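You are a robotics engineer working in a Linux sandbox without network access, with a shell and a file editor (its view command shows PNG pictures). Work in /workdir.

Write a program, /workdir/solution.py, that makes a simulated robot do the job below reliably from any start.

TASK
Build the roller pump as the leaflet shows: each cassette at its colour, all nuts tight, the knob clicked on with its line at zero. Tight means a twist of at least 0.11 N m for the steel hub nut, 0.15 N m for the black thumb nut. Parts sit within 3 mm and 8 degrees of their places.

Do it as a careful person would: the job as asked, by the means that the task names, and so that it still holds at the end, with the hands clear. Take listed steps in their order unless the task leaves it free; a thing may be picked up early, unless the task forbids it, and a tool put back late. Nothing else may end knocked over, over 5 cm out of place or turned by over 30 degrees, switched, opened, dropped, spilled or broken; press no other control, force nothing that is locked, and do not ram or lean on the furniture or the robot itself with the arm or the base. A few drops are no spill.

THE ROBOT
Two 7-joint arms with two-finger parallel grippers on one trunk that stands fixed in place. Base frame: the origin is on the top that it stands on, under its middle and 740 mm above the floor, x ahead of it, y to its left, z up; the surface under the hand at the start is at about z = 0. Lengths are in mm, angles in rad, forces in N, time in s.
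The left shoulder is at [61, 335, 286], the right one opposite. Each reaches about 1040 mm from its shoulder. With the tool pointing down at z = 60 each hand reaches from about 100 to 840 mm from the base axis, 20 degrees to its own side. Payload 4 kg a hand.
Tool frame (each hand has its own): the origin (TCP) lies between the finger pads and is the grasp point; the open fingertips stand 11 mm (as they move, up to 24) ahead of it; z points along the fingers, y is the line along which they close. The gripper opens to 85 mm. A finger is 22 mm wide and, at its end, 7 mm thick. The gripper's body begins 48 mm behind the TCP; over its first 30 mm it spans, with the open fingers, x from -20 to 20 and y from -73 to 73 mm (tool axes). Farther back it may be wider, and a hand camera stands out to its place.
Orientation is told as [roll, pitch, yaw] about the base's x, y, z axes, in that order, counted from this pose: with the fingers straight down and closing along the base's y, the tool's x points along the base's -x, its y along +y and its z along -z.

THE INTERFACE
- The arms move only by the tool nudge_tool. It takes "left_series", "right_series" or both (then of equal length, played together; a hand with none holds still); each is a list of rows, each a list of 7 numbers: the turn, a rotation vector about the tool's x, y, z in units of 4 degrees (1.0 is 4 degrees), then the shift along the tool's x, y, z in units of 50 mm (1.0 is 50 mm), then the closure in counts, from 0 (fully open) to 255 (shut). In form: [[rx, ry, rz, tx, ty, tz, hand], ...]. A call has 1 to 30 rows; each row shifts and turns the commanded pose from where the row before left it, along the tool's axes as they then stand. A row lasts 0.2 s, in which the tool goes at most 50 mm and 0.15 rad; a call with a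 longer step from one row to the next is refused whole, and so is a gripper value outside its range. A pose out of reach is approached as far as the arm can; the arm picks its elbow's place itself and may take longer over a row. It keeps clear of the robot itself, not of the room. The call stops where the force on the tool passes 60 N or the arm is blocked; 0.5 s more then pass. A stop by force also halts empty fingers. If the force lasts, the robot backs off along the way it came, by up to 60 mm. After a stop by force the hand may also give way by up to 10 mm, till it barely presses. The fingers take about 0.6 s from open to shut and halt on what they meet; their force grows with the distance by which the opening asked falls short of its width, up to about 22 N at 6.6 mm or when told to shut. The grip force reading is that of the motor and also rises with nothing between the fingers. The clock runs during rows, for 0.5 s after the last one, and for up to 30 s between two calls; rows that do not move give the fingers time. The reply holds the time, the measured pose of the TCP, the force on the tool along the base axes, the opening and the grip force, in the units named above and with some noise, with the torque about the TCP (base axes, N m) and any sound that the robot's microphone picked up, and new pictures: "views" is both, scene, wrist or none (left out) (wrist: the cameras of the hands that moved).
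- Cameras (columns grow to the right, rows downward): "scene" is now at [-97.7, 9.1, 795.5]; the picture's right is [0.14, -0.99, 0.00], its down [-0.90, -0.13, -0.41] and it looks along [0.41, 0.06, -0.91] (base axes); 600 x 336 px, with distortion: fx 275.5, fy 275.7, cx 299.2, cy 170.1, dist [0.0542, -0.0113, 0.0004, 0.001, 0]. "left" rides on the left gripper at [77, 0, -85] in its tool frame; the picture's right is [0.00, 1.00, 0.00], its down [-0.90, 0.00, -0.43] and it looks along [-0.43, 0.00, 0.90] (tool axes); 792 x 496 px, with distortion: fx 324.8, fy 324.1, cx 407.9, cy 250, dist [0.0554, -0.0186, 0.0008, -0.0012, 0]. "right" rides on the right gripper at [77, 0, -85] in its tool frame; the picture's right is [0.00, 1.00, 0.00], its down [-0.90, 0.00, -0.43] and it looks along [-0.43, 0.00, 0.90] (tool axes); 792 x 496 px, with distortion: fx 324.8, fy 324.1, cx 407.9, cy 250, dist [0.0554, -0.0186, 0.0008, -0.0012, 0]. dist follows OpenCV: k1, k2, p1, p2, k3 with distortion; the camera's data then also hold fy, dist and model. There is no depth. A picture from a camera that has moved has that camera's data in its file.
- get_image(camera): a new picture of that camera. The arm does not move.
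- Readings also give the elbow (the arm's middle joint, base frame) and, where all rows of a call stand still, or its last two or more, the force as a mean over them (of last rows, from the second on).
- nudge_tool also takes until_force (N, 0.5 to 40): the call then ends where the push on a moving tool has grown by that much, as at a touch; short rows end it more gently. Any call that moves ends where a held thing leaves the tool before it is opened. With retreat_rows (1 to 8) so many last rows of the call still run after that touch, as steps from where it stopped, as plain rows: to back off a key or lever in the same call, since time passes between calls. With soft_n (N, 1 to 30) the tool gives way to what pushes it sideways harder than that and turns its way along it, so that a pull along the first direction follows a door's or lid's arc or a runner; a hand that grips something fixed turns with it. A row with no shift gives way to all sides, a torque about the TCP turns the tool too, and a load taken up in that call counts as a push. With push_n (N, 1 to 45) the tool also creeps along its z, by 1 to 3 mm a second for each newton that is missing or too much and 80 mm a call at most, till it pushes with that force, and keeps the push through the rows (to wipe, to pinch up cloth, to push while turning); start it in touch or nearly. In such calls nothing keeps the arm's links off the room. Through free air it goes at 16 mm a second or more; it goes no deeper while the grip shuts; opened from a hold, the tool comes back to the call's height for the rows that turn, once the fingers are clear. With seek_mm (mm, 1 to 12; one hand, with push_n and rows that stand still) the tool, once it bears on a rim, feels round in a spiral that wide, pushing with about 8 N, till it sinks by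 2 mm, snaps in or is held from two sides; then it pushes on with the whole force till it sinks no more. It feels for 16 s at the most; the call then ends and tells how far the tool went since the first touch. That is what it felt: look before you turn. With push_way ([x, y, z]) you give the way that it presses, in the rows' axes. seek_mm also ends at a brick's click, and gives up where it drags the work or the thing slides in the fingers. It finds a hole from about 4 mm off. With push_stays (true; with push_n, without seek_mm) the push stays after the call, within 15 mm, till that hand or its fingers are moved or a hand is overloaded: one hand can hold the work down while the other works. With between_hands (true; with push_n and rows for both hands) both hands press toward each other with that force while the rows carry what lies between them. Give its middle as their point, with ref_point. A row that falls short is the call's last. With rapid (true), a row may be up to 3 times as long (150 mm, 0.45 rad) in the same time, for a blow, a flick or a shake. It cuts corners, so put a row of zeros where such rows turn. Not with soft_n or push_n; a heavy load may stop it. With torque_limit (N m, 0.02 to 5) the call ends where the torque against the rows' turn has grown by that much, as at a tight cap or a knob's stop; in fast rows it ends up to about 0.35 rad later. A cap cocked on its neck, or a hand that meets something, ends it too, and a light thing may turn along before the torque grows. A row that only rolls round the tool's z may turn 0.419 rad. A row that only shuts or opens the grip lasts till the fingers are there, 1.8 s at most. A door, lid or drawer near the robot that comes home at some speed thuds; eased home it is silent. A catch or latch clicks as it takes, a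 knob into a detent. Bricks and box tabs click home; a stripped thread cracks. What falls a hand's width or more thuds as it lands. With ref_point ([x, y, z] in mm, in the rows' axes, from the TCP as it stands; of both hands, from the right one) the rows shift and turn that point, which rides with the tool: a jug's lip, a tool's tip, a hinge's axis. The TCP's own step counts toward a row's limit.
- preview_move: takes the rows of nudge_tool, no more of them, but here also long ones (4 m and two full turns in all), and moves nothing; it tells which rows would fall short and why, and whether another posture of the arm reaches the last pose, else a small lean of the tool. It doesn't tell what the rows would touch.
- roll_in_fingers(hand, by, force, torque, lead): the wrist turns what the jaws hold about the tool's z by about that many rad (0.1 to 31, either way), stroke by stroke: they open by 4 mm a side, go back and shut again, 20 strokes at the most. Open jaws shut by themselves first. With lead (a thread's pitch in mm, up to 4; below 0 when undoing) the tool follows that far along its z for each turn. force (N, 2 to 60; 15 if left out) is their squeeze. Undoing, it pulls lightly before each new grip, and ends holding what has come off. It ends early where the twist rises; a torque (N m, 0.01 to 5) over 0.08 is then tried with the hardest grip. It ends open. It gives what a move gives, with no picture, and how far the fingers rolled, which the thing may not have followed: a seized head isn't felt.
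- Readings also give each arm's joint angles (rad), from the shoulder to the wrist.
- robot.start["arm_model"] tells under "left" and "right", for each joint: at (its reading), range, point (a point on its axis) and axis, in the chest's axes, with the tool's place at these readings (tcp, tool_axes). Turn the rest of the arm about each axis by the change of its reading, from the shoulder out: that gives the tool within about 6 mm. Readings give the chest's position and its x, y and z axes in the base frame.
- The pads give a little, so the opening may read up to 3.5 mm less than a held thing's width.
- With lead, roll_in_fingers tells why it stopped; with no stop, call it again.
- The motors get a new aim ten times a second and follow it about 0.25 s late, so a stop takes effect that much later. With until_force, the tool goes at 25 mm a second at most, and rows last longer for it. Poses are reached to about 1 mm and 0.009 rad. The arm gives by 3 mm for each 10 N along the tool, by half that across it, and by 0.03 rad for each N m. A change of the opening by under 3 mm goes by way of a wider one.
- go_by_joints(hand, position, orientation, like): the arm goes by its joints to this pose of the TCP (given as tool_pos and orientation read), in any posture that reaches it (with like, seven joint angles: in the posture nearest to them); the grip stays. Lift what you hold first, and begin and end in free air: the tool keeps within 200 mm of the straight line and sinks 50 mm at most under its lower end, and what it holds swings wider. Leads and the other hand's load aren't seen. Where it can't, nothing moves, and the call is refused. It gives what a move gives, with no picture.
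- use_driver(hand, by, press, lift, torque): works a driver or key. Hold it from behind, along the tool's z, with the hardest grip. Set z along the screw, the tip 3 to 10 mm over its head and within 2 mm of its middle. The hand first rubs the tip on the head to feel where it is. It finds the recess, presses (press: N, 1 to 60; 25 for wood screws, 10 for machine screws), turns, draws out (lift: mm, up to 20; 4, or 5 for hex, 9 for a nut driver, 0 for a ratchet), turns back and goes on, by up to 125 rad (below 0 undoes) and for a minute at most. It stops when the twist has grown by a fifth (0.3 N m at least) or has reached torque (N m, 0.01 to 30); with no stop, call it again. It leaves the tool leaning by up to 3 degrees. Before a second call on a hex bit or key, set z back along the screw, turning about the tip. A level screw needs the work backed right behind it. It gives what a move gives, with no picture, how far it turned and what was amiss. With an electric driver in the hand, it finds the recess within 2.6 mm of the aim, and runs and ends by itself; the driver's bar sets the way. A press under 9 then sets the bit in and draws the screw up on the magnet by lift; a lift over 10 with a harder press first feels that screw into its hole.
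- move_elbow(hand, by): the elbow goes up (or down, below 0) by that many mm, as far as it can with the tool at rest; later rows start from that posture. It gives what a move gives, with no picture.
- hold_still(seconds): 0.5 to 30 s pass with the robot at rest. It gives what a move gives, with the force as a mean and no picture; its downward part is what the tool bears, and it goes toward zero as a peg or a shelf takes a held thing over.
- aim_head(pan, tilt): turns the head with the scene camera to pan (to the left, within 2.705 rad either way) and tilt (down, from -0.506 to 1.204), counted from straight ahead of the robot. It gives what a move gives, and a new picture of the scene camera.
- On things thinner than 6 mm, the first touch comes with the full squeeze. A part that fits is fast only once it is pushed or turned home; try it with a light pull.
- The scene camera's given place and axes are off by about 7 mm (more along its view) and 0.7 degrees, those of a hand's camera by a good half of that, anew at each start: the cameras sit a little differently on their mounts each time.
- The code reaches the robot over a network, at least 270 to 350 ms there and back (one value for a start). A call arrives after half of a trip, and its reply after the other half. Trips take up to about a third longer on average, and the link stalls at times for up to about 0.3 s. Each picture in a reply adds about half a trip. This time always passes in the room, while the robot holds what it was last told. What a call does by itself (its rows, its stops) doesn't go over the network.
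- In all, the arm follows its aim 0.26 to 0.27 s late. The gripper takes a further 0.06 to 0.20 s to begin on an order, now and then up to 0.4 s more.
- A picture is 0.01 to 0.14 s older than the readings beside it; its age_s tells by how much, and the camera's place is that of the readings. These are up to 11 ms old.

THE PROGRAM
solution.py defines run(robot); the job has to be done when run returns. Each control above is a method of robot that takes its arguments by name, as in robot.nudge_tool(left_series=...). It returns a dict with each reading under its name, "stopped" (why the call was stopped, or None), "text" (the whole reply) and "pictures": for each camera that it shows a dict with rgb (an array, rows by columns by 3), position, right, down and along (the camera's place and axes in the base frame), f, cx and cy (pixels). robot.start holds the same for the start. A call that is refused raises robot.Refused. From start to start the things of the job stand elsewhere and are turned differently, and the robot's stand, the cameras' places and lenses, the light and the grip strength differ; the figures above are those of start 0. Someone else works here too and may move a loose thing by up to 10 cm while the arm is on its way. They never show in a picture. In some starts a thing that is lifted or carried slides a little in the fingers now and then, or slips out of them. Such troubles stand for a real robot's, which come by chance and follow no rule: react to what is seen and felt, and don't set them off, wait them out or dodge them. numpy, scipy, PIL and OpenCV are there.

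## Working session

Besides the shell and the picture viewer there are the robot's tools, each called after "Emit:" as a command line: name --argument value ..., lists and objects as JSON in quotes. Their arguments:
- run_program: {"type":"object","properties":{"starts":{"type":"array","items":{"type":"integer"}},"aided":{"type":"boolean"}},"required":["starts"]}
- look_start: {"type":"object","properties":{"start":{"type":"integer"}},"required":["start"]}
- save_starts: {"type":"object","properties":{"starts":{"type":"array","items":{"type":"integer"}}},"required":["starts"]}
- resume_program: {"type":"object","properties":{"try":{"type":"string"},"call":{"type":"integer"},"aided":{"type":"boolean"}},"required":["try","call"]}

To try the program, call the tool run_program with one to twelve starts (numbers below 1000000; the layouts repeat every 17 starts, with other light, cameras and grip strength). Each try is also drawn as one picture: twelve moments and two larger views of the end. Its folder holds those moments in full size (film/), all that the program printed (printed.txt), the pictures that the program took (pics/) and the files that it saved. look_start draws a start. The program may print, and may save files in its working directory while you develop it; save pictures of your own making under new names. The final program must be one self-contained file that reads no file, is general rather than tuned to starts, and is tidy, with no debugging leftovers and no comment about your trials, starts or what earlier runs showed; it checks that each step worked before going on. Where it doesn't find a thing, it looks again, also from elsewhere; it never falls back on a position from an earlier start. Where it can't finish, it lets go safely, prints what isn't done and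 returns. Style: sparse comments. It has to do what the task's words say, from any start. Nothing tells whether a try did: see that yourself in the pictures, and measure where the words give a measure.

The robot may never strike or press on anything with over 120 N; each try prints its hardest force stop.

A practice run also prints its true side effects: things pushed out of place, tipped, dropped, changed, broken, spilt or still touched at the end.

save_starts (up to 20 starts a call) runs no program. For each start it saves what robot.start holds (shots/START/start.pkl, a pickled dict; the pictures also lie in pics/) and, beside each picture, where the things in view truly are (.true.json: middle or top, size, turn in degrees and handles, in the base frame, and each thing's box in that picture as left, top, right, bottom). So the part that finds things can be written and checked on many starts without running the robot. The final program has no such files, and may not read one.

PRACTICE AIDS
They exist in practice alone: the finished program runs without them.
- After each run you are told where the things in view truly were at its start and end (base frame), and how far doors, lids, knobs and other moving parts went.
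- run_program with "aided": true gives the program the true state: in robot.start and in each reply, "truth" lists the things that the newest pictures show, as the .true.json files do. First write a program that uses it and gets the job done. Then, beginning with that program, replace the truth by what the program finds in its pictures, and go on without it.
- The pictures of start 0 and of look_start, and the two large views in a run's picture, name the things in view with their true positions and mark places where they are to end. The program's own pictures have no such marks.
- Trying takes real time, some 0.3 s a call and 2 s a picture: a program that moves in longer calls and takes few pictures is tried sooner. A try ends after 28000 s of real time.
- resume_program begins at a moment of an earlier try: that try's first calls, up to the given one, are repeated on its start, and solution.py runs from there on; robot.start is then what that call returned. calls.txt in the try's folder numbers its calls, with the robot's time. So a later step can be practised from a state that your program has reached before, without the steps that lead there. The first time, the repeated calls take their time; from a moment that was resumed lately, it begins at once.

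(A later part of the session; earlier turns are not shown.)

View /tmp/a.png

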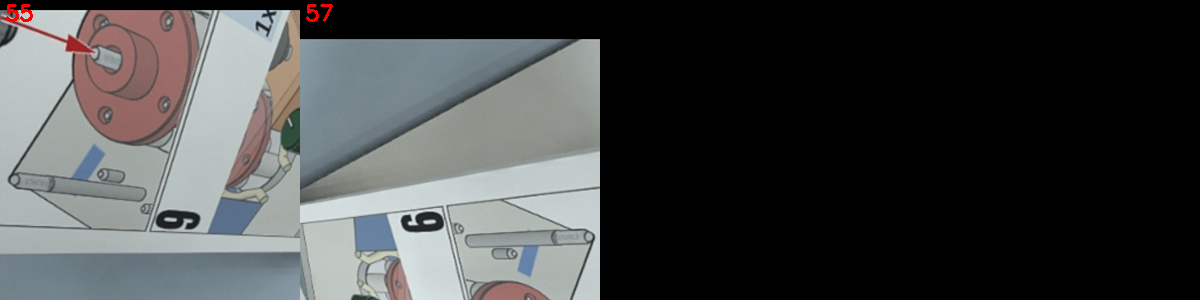

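Emit:
run_program --starts '[129,130,131,132,133,134,135,136,137,138,139,140]' --aided true

```text
start 129: the program ran to its end; ended at 1237 s after 375 calls; force stops 0; side effects: none; picture: runs/018_start129/film.png
truly, at the start (base frame, mm): pump rotor middle [376.0, 248.0, 16.0], turned 108.0 degrees; pump roller middle [252.0, -31.0, 9.0], turned 38.0 degrees; pump roller middle [272.0, -78.0, 9.0], turned 99.0 degrees; pump roller middle [301.0, 24.0, 9.0], turned 179.0 degrees; rotor plate middle [150.0, 14.0, 7.0], turned -164.0 degrees; blue hose cassette middle [127.0, -217.0, 18.0], turned 63.0 degrees; orange hose cassette middle [179.0, -370.0, 18.0], turned -42.0 degrees; pump guard middle [293.0, -393.0, 16.0], turned -72.0 degrees; steel hub nut middle [366.0, -41.0, 7.0], turned 76.0 degrees; black thumb nut middle [224.0, -561.0, 7.0], turned -77.0 degrees; black thumb nut middle [410.0, -581.0, 7.0], turned 5.0 degrees; speed knob middle [568.0, 133.0, 9.0], turned 69.0 degrees; leaflet middle [593.0, -167.0, 133.0], turned -98.0 degrees; pump drive middle [323.0, -200.0, 54.0], turned -90.0 degrees; guard rest middle [293.0, -393.0, 7.0], turned -72.0 degrees
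truly, at the end (base frame, mm): pump rotor middle [340.0, -200.0, 77.0], turned 4.0 degrees; pump roller middle [361.0, -198.0, 79.0], turned 11.0 degrees; pump roller middle [319.0, -201.0, 79.0], turned 48.0 degrees; rotor plate middle [340.0, -200.0, 96.0], turned 95.0 degrees; blue hose cassette middle [340.0, -163.0, 78.0], turned 90.0 degrees; orange hose cassette middle [340.0, -237.0, 78.0], turned -90.0 degrees; pump guard middle [340.0, -200.0, 99.0], turned 90.0 degrees; steel hub nut middle [340.0, -200.0, 110.0], turned 173.0 degrees; black thumb nut middle [340.0, -146.0, 109.0], turned 85.0 degrees; black thumb nut middle [340.0, -254.0, 109.0], turned 147.0 degrees; speed knob middle [274.0, -247.0, 70.0], turned -91.0 degrees; leaflet middle [593.0, -167.0, 133.0], turned -98.0 degrees; pump drive middle [323.0, -200.0, 54.0], turned -90.0 degrees
open: []

start 130: the program ran to its end; ended at 1262 s after 411 calls; force stops 0; side effects: none; picture: runs/018_start130/film.png
truly, at the start (base frame, mm): pump rotor middle [198.0, 301.0, 16.0], turned 92.0 degrees; pump roller middle [117.0, 66.0, 9.0], turned -86.0 degrees; pump roller middle [321.0, 228.0, 9.0], turned 176.0 degrees; pump roller middle [247.0, 182.0, 9.0], turned -123.0 degrees; pump roller middle [370.0, 273.0, 9.0], turned -154.0 degrees; rotor plate middle [369.0, 118.0, 7.0], turned -3.0 degrees; blue hose cassette middle [161.0, -93.0, 18.0], turned 89.0 degrees; orange hose cassette middle [198.0, -397.0, 18.0], turned 169.0 degrees; pump guard middle [309.0, -236.0, 16.0], turned -62.0 degrees; steel hub nut middle [428.0, 202.0, 7.0], turned -173.0 degrees; black thumb nut middle [191.0, -284.0, 7.0], turned 117.0 degrees; black thumb nut middle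 [361.0, -345.0, 7.0], turned -83.0 degrees; speed knob middle [475.0, 267.0, 9.0], turned 160.0 degrees; pump drive middle [323.0, -50.0, 54.0], turned -90.0 degrees; leaflet middle [560.0, -71.0, 133.0], turned -78.0 degrees; guard rest middle [309.0, -236.0, 7.0], turned -62.0 degrees
truly, at the end (base frame, mm): pump rotor middle [340.0, -51.0, 77.0], turned 0.0 degrees; pump roller middle [361.0, -51.0, 79.0], turned 9.0 degrees; rotor plate middle [340.0, -50.0, 96.0], turned -90.0 degrees; blue hose cassette middle [340.0, -13.0, 78.0], turned 90.0 degrees; orange hose cassette middle [340.0, -88.0, 78.0], turned -89.0 degrees; pump guard middle [340.0, -50.0, 99.0], turned 90.0 degrees; steel hub nut middle [340.0, -51.0, 110.0], turned -179.0 degrees; black thumb nut middle [340.0, -105.0, 109.0], turned -132.0 degrees; black thumb nut middle [340.0, 3.0, 109.0], turned 57.0 degrees; speed knob middle [274.0, -99.0, 70.0], turned -90.0 degrees; leaflet middle [560.0, -71.0, 133.0], turned -78.0 degrees
open: []

start 131: the program ran to its end; ended at 1748 s after 633 calls; force stops 0; side effects: none; picture: runs/018_start131/film.png
truly, at the start (base frame, mm): pump rotor middle [526.0, 220.0, 16.0], turned -154.0 degrees; pump roller middle [336.0, 87.0, 9.0], turned -130.0 degrees; pump roller middle [320.0, 256.0, 9.0], turned -1.0 degrees; pump roller middle [299.0, 84.0, 9.0], turned -117.0 degrees; pump roller middle [306.0, 135.0, 9.0], turned -123.0 degrees; rotor plate middle [85.0, 173.0, 7.0], turned 60.0 degrees; blue hose cassette middle [171.0, -311.0, 18.0], turned -84.0 degrees; orange hose cassette middle [189.0, -477.0, 18.0], turned -22.0 degrees; pump guard middle [336.0, -284.0, 16.0], turned -70.0 degrees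; steel hub nut middle [422.0, 100.0, 7.0], turned 1.0 degrees; black thumb nut middle [385.0, -414.0, 7.0], turned -98.0 degrees; black thumb nut middle [369.0, -473.0, 7.0], turned -156.0 degrees; speed knob middle [289.0, 303.0, 9.0], turned -173.0 degrees; leaflet middle [602.0, -78.0, 133.0], turned -100.0 degrees; pump drive middle [323.0, -100.0, 54.0], turned -90.0 degrees; guard rest middle [336.0, -284.0, 7.0], turned -70.0 degrees
truly, at the end (base frame, mm): pump rotor middle [341.0, -100.0, 77.0], turned -179.0 degrees; pump roller middle [341.0, -122.0, 79.0], turned -173.0 degrees; pump roller middle [361.0, -100.0, 79.0], turned -75.0 degrees; rotor plate middle [341.0, -100.0, 96.0], turned 92.0 degrees; blue hose cassette middle [342.0, -63.0, 78.0], turned 89.0 degrees; orange hose cassette middle [340.0, -138.0, 78.0], turned -90.0 degrees; pump guard middle [341.0, -100.0, 99.0], turned 89.0 degrees; steel hub nut middle [341.0, -100.0, 110.0], turned 83.0 degrees; black thumb nut middle [341.0, -46.0, 109.0], turned 21.0 degrees; black thumb nut middle [340.0, -154.0, 109.0], turned -14.0 degrees; speed knob middle [274.0, -148.0, 70.0], turned -90.0 degrees; leaflet middle [602.0, -78.0, 133.0], turned -100.0 degrees; guard rest middle [336.0, -284.0, 7.0], turned -70.0 degrees
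open: []

start 132: the program ran to its end; ended at 1327 s after 425 calls; force stops 0; side effects: none; picture: runs/018_start132/film.png
truly, at the start (base frame, mm): pump rotor middle [274.0, 153.0, 16.0], turned 178.0 degrees; pump roller middle [150.0, 239.0, 9.0], turned -166.0 degrees; pump roller middle [244.0, 239.0, 9.0], turned -41.0 degrees; pump roller middle [197.0, 169.0, 9.0], turned -127.0 degrees; pump roller middle [129.0, 313.0, 9.0], turned 30.0 degrees; rotor plate middle [68.0, 115.0, 7.0], turned 58.0 degrees; blue hose cassette middle [54.0, -178.0, 18.0], turned 12.0 degrees; orange hose cassette middle [167.0, -215.0, 18.0], turned -98.0 degrees; pump guard middle [301.0, -240.0, 16.0], turned -88.0 degrees; steel hub nut middle [338.0, 250.0, 7.0], turned -112.0 degrees; black thumb nut middle [147.0, -332.0, 7.0], turned -111.0 degrees; black thumb nut middle [235.0, -318.0, 7.0], turned 172.0 degrees; speed knob middle [277.0, 290.0, 9.0], turned -151.0 degrees; leaflet middle [454.0, -39.0, 133.0], turned -92.0 degrees; pump drive middle [223.0, 0.0, 54.0], turned -90.0 degrees; guard rest middle [301.0, -240.0, 7.0], turned -88.0 degrees
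truly, at the end (base frame, mm): pump rotor middle [240.0, 0.0, 77.0], turned -180.0 degrees; pump roller middle [261.0, 0.0, 79.0], turned 158.0 degrees; rotor plate middle [240.0, 0.0, 96.0], turned 1.0 degrees; blue hose cassette middle [240.0, 38.0, 78.0], turned 91.0 degrees; orange hose cassette middle [240.0, -37.0, 78.0], turned -90.0 degrees; pump guard middle [240.0, 1.0, 99.0], turned -90.0 degrees; steel hub nut middle [240.0, 0.0, 110.0], turned -49.0 degrees; black thumb nut middle [240.0, -54.0, 109.0], turned 45.0 degrees; black thumb nut middle [240.0, 54.0, 109.0], turned -94.0 degrees; speed knob middle [174.0, -48.0, 70.0], turned -90.0 degrees; leaflet middle [454.0, -39.0, 133.0], turned -92.0 degrees
open: []

start 133: the program ran to its end; ended at 1267 s after 376 calls; force stops 0; side effects: none; picture: runs/018_start133/film.png
truly, at the start (base frame, mm): pump rotor middle [126.0, 189.0, 16.0], turned 23.0 degrees; pump roller middle [220.0, 72.0, 9.0], turned 177.0 degrees; pump roller middle [209.0, 230.0, 9.0], turned -70.0 degrees; pump roller middle [193.0, 107.0, 9.0], turned -115.0 degrees; pump roller middle [366.0, 150.0, 9.0], turned -30.0 degrees; rotor plate middle [370.0, 69.0, 7.0], turned -31.0 degrees; blue hose cassette middle [271.0, -251.0, 18.0], turned 86.0 degrees; orange hose cassette middle [170.0, -387.0, 18.0], turned 99.0 degrees; pump guard middle [375.0, -281.0, 16.0], turned -80.0 degrees; steel hub nut middle [478.0, 202.0, 7.0], turned 129.0 degrees; black thumb nut middle [398.0, -393.0, 7.0], turned -145.0 degrees; black thumb nut middle [470.0, -394.0, 7.0], turned 6.0 degrees; speed knob middle [359.0, 231.0, 9.0], turned 119.0 degrees; pump drive middle [323.0, -100.0, 54.0],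 turned -90.0 degrees; leaflet middle [550.0, -140.0, 133.0], turned -89.0 degrees; guard rest middle [375.0, -281.0, 7.0], turned -80.0 degrees
truly, at the end (base frame, mm): pump rotor middle [341.0, -100.0, 77.0], turned -3.0 degrees; pump roller middle [361.0, -101.0, 79.0], turned -124.0 degrees; pump roller middle [320.0, -98.0, 79.0], turned 168.0 degrees; rotor plate middle [340.0, -100.0, 96.0], turned -93.0 degrees; blue hose cassette middle [341.0, -63.0, 78.0], turned 91.0 degrees; orange hose cassette middle [340.0, -136.0, 78.0], turned -89.0 degrees; pump guard middle [340.0, -100.0, 99.0], turned 90.0 degrees; steel hub nut middle [340.0, -100.0, 110.0], turned -164.0 degrees; black thumb nut middle [340.0, -46.0, 109.0], turned -2.0 degrees; black thumb nut middle [340.0, -154.0, 109.0], turned -137.0 degrees; speed knob middle [274.0, -148.0, 70.0], turned -90.0 degrees; leaflet middle [550.0, -140.0, 133.0], turned -89.0 degrees; guard rest middle [375.0, -281.0, 7.0], turned -80.0 degrees
open: []

start 134: the program ran to its end; ended at 1418 s after 437 calls; force stops 0; side effects: none; picture: runs/018_start134/film.png
truly, at the start (base frame, mm): pump rotor middle [371.0, 183.0, 16.0], turned 101.0 degrees; pump roller middle [322.0, 410.0, 9.0], turned -27.0 degrees; rotor plate middle [145.0, 129.0, 7.0], turned 81.0 degrees; blue hose cassette middle [107.0, -70.0, 18.0], turned -109.0 degrees; orange hose cassette middle [111.0, -196.0, 18.0], turned 82.0 degrees; pump guard middle [321.0, -191.0, 16.0], turned -101.0 degrees; steel hub nut middle [339.0, 294.0, 7.0], turned -76.0 degrees; black thumb nut middle [279.0, -366.0, 7.0], turned -136.0 degrees; black thumb nut middle [386.0, -315.0, 7.0], turned -173.0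 degrees; speed knob middle [393.0, 261.0, 9.0], turned 153.0 degrees; leaflet middle [531.0, 6.0, 133.0], turned -89.0 degrees; pump drive middle [273.0, 0.0, 54.0], turned -90.0 degrees; guard rest middle [321.0, -191.0, 7.0], turned -101.0 degrees
truly, at the end (base frame, mm): pump rotor middle [290.0, 1.0, 77.0], turned -1.0 degrees; pump roller middle [269.0, 0.0, 79.0], turned -147.0 degrees; pump roller middle [311.0, 0.0, 79.0], turned -43.0 degrees; rotor plate middle [290.0, 1.0, 96.0], turned -1.0 degrees; blue hose cassette middle [290.0, 37.0, 78.0], turned 89.0 degrees; orange hose cassette middle [290.0, -36.0, 78.0], turned -90.0 degrees; pump guard middle [290.0, 1.0, 99.0], turned -90.0 degrees; steel hub nut middle [290.0, 0.0, 110.0], turned -23.0 degrees; black thumb nut middle [290.0, -54.0, 109.0], turned 10.0 degrees; black thumb nut middle [290.0, 54.0, 109.0], turned -19.0 degrees; speed knob middle [224.0, -48.0, 70.0], turned -90.0 degrees
open: []

start 135: the program ran to its end; ended at 1236 s after 381 calls; force stops 0; side effects: none; picture: runs/018_start135/film.png
truly, at the start (base frame, mm): pump rotor middle [324.0, 78.0, 16.0], turned -101.0 degrees; pump roller middle [285.0, -35.0, 9.0], turned -96.0 degrees; pump roller middle [250.0, 141.0, 9.0], turned 104.0 degrees; pump roller middle [297.0, -71.0, 9.0], turned 17.0 degrees; pump roller middle [349.0, 195.0, 9.0], turned -98.0 degrees; rotor plate middle [137.0, -115.0, 7.0], turned -119.0 degrees; blue hose cassette middle [240.0, -354.0, 18.0], turned 116.0 degrees; pump guard middle [376.0, -380.0, 16.0], turned -77.0 degrees; steel hub nut middle [361.0, -67.0, 7.0], turned -123.0 degrees; black thumb nut middle [294.0, -535.0, 7.0], turned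 81.0 degrees; black thumb nut middle [377.0, -550.0, 7.0], turned 137.0 degrees; speed knob middle [443.0, 151.0, 9.0], turned 33.0 degrees; leaflet middle [556.0, -222.0, 133.0], turned -92.0 degrees; pump drive middle [323.0, -200.0, 54.0], turned -90.0 degrees; guard rest middle [376.0, -380.0, 7.0], turned -77.0 degrees
truly, at the end (base frame, mm): pump rotor middle [340.0, -200.0, 77.0], turned -176.0 degrees; pump roller middle [361.0, -198.0, 79.0], turned 117.0 degrees; rotor plate middle [340.0, -200.0, 96.0], turned -86.0 degrees; blue hose cassette middle [340.0, -163.0, 78.0], turned 90.0 degrees; orange hose cassette middle [340.0, -237.0, 78.0], turned -90.0 degrees; pump guard middle [340.0, -199.0, 99.0], turned 90.0 degrees; steel hub nut middle [340.0, -200.0, 110.0], turned -56.0 degrees; black thumb nut middle [340.0, -146.0, 109.0], turned -128.0 degrees; black thumb nut middle [340.0, -254.0, 109.0], turned -114.0 degrees; speed knob middle [274.0, -248.0, 70.0], turned -90.0 degrees; leaflet middle [556.0, -222.0, 133.0], turned -92.0 degrees; guard rest middle [376.0, -380.0, 7.0], turned -77.0 degrees; pump drive middle [323.0, -200.0, 54.0], turned -90.0 degrees
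open: []

start 136: the program ran to its end; ended at 1174 s after 350 calls; force stops 0; side effects: none; picture: runs/018_start136/film.png
truly, at the start (base frame, mm): pump rotor middle [334.0, 426.0, 16.0], turned -30.0 degrees; pump roller middle [223.0, 76.0, 9.0], turned -108.0 degrees; pump roller middle [132.0, 201.0, 9.0], turned -133.0 degrees; pump roller middle [329.0, 203.0, 9.0], turned 66.0 degrees; pump roller middle [285.0, 274.0, 9.0], turned -23.0 degrees; rotor plate middle [485.0, 399.0, 7.0], turned 79.0 degrees; blue hose cassette middle [162.0, -47.0, 18.0], turned 67.0 degrees; orange hose cassette middle [81.0, -200.0, 18.0], turned 23.0 degrees; pump guard middle [325.0, -184.0, 16.0], turned -72.0 degrees; steel hub nut middle [390.0, 249.0, 7.0], turned 104.0 degrees; black thumb nut middle [347.0, -297.0, 7.0], turned -173.0 degrees; black thumb nut middle [439.0, -359.0, 7.0], turned -42.0 degrees; speed knob middle [507.0, 288.0, 9.0], turned -46.0 degrees; pump drive middle [323.0, 0.0, 54.0], turned -90.0 degrees; leaflet middle [566.0, -59.0, 133.0], turned -94.0 degrees; guard rest middle [325.0, -184.0, 7.0], turned -72.0 degrees
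truly, at the end (base frame, mm): pump rotor middle [340.0, 0.0, 77.0], turned 178.0 degrees; pump roller middle [361.0, -1.0, 79.0], turned 93.0 degrees; rotor plate middle [340.0, 0.0, 96.0], turned -2.0 degrees; blue hose cassette middle [340.0, 36.0, 78.0], turned 90.0 degrees; orange hose cassette middle [341.0, -37.0, 78.0], turned -90.0 degrees; pump guard middle [341.0, 0.0, 99.0], turned 90.0 degrees; steel hub nut middle [340.0, 0.0, 110.0], turned 171.0 degrees; black thumb nut middle [340.0, 54.0, 109.0], turned -29.0 degrees; black thumb nut middle [340.0, -54.0, 109.0], turned 66.0 degrees; speed knob middle [274.0, -48.0, 70.0], turned -90.0 degrees; leaflet middle [566.0, -59.0, 133.0], turned -94.0 degrees
open: []

start 137: the program ran to its end; ended at 1039 s after 364 calls; force stops 0; side effects: none; picture: runs/018_start137/film.png
truly, at the start (base frame, mm): pump rotor middle [153.0, 150.0, 16.0], turned -70.0 degrees; pump roller middle [167.0, 65.0, 9.0], turned 126.0 degrees; pump roller middle [89.0, 234.0, 9.0], turned -67.0 degrees; pump roller middle [339.0, 161.0, 9.0], turned 99.0 degrees; pump roller middle [367.0, 197.0, 9.0], turned -90.0 degrees; rotor plate middle [259.0, 88.0, 7.0], turned 123.0 degrees; blue hose cassette middle [199.0, -208.0, 18.0], turned 160.0 degrees; orange hose cassette middle [-10.0, -206.0, 18.0], turned -35.0 degrees; pump guard middle [301.0, -234.0, 16.0], turned -83.0 degrees; steel hub nut middle [345.0, 73.0, 7.0], turned -25.0 degrees; black thumb nut middle [226.0, -330.0, 7.0], turned 168.0 degrees; black thumb nut middle [384.0, -436.0, 7.0], turned -100.0 degrees; speed knob middle [393.0, 336.0, 9.0], turned -11.0 degrees; leaflet middle [535.0, -101.0, 133.0], turned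 -103.0 degrees; pump drive middle [273.0, -50.0, 54.0], turned -90.0 degrees; guard rest middle [301.0, -234.0, 7.0], turned -83.0 degrees
truly, at the end (base frame, mm): pump rotor middle [291.0, -50.0, 77.0], turned -90.0 degrees; pump roller middle [311.0, -50.0, 79.0], turned -160.0 degrees; rotor plate middle [291.0, -50.0, 96.0], turned 180.0 degrees; blue hose cassette middle [290.0, -13.0, 78.0], turned 89.0 degrees; orange hose cassette middle [291.0, -87.0, 78.0], turned -90.0 degrees; pump guard middle [291.0, -50.0, 99.0], turned -90.0 degrees; steel hub nut middle [291.0, -50.0, 110.0], turned -64.0 degrees; black thumb nut middle [226.0, -330.0, 7.0], turned 168.0 degrees; black thumb nut middle [291.0, 4.0, 109.0], turned 72.0 degrees; speed knob middle [393.0, 336.0, 9.0], turned -11.0 degrees; leaflet middle [535.0, -101.0, 133.0], turned -103.0 degrees
Stuck: too many tries
open: ['thumb nut', 'knob']

start 138: the program ran to its end; ended at 1603 s after 557 calls; force stops 0; side effects: none; picture: runs/018_start138/film.png
truly, at the start (base frame, mm): pump rotor middle [409.0, 125.0, 16.0], turned 89.0 degrees; pump roller middle [356.0, 9.0, 9.0], turned 78.0 degrees; pump roller middle [340.0, 82.0, 9.0], turned -146.0 degrees; pump roller middle [384.0, 47.0, 9.0], turned -45.0 degrees; rotor plate middle [254.0, -351.0, 7.0], turned -171.0 degrees; blue hose cassette middle [159.0, -313.0, 18.0], turned 1.0 degrees; pump guard middle [382.0, -367.0, 16.0], turned -94.0 degrees; steel hub nut middle [376.0, -59.0, 7.0], turned 43.0 degrees; black thumb nut middle [285.0, -464.0, 7.0], turned -19.0 degrees; black thumb nut middle [353.0, -515.0, 7.0], turned -114.0 degrees; speed knob middle [483.0, 127.0, 9.0], turned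 -88.0 degrees; pump drive middle [323.0, -200.0, 54.0], turned -90.0 degrees; leaflet middle [573.0, -330.0, 133.0], turned -76.0 degrees; guard rest middle [382.0, -367.0, 7.0], turned -94.0 degrees
truly, at the end (base frame, mm): pump rotor middle [340.0, -200.0, 77.0], turned 3.0 degrees; pump roller middle [318.0, -201.0, 79.0], turned 38.0 degrees; pump roller middle [360.0, -199.0, 79.0], turned 23.0 degrees; rotor plate middle [340.0, -200.0, 96.0], turned -87.0 degrees; blue hose cassette middle [340.0, -163.0, 78.0], turned 89.0 degrees; orange hose cassette middle [339.0, -237.0, 78.0], turned -91.0 degrees; pump guard middle [339.0, -200.0, 99.0], turned 89.0 degrees; steel hub nut middle [340.0, -200.0, 110.0], turned 125.0 degrees; black thumb nut middle [339.0, -254.0, 109.0], turned 123.0 degrees; black thumb nut middle [340.0, -146.0, 109.0], turned 28.0 degrees; speed knob middle [273.0, -247.0, 70.0], turned -90.0 degrees; leaflet middle [573.0, -330.0, 133.0], turned -76.0 degrees; guard rest middle [382.0, -367.0, 7.0], turned -94.0 degrees; pump drive middle [323.0, -200.0, 54.0], turned -91.0 degrees
open: []

start 139: the program ran to its end; ended at 1213 s after 383 calls; force stops 0; side effects: none; picture: runs/018_start139/film.png
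truly, at the start (base frame, mm): pump rotor middle [369.0, 409.0, 16.0], turned 10.0 degrees; pump roller middle [281.0, 181.0, 9.0], turned -63.0 degrees; pump roller middle [197.0, 294.0, 9.0], turned -71.0 degrees; pump roller middle [217.0, 252.0, 9.0], turned -94.0 degrees; pump roller middle [216.0, 149.0, 9.0], turned -58.0 degrees; rotor plate middle [125.0, 209.0, 7.0], turned 121.0 degrees; blue hose cassette middle [80.0, -125.0, 18.0], turned -137.0 degrees; orange hose cassette middle [196.0, -350.0, 18.0], turned 16.0 degrees; pump guard middle [299.0, -250.0, 16.0], turned -103.0 degrees; steel hub nut middle [384.0, 198.0, 7.0], turned -107.0 degrees; black thumb nut middle [280.0, -356.0, 7.0], turned 165.0 degrees; black thumb nut middle [484.0, -373.0, 7.0], turned -156.0 degrees; speed knob middle [395.0, 253.0, 9.0], turned -18.0 degrees; pump drive middle [323.0, 0.0, 54.0], turned -90.0 degrees; leaflet middle [599.0, -48.0, 133.0], turned -105.0 degrees; guard rest middle [299.0, -250.0, 7.0], turned -103.0 degrees
truly, at the end (base frame, mm): pump rotor middle [340.0, 1.0, 77.0], turned -89.0 degrees; pump roller middle [360.0, 1.0, 79.0], turned -33.0 degrees; pump roller middle [319.0, 0.0, 79.0], turned 12.0 degrees; rotor plate middle [340.0, 1.0, 96.0], turned 91.0 degrees; blue hose cassette middle [340.0, 38.0, 78.0], turned 90.0 degrees; orange hose cassette middle [340.0, -36.0, 78.0], turned -89.0 degrees; pump guard middle [340.0, 1.0, 99.0], turned -89.0 degrees; steel hub nut middle [340.0, 1.0, 110.0], turned 3.0 degrees; black thumb nut middle [340.0, -53.0, 109.0], turned -93.0 degrees; black thumb nut middle [340.0, 55.0, 109.0], turned -16.0 degrees; speed knob middle [274.0, -48.0, 70.0], turned -90.0 degrees; leaflet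 middle [599.0, -48.0, 133.0], turned -105.0 degrees
open: []

start 140: the program ran to its end; ended at 1241 s after 383 calls; force stops 0; side effects: none; picture: runs/018_start140/film.png
truly, at the start (base frame, mm): pump rotor middle [392.0, 178.0, 16.0], turned 116.0 degrees; pump roller middle [307.0, 83.0, 9.0], turned 121.0 degrees; pump roller middle [129.0, 172.0, 9.0], turned -19.0 degrees; pump roller middle [203.0, 44.0, 9.0], turned -119.0 degrees; pump roller middle [318.0, 4.0, 9.0], turned 40.0 degrees; rotor plate middle [128.0, -104.0, 7.0], turned 115.0 degrees; blue hose cassette middle [105.0, -220.0, 18.0], turned -70.0 degrees; orange hose cassette middle [188.0, -351.0, 18.0], turned 78.0 degrees; pump guard middle [341.0, -343.0, 16.0], turned -99.0 degrees; steel hub nut middle [232.0, 4.0, 7.0], turned -96.0 degrees; black thumb nut middle [219.0, -426.0, 7.0], turned -65.0 degrees; black thumb nut middle [488.0, -382.0, 7.0], turned -120.0 degrees; speed knob middle [328.0, 264.0, 9.0], turned 11.0 degrees; leaflet middle [536.0, -110.0, 133.0], turned -101.0 degrees; pump drive middle [273.0, -150.0, 54.0], turned -90.0 degrees; guard rest middle [341.0, -343.0, 7.0], turned -99.0 degrees
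truly, at the end (base frame, mm): pump rotor middle [290.0, -150.0, 77.0], turned 87.0 degrees; pump roller middle [311.0, -151.0, 79.0], turned -61.0 degrees; pump roller middle [269.0, -149.0, 79.0], turned -24.0 degrees; rotor plate middle [290.0, -150.0, 96.0], turned 87.0 degrees; blue hose cassette middle [290.0, -113.0, 78.0], turned 91.0 degrees; orange hose cassette middle [290.0, -186.0, 78.0], turned -90.0 degrees; pump guard middle [290.0, -149.0, 99.0], turned -90.0 degrees; steel hub nut middle [290.0, -150.0, 110.0], turned 43.0 degrees; black thumb nut middle [290.0, -204.0, 109.0], turned 74.0 degrees; black thumb nut middle [290.0, -96.0, 109.0], turned 95.0 degrees; speed knob middle [224.0, -198.0, 70.0], turned -90.0 degrees; leaflet middle [536.0, -110.0, 133.0], turned -101.0 degrees; guard rest middle [341.0, -343.0, 7.0], turned -99.0 degrees
open: []
```

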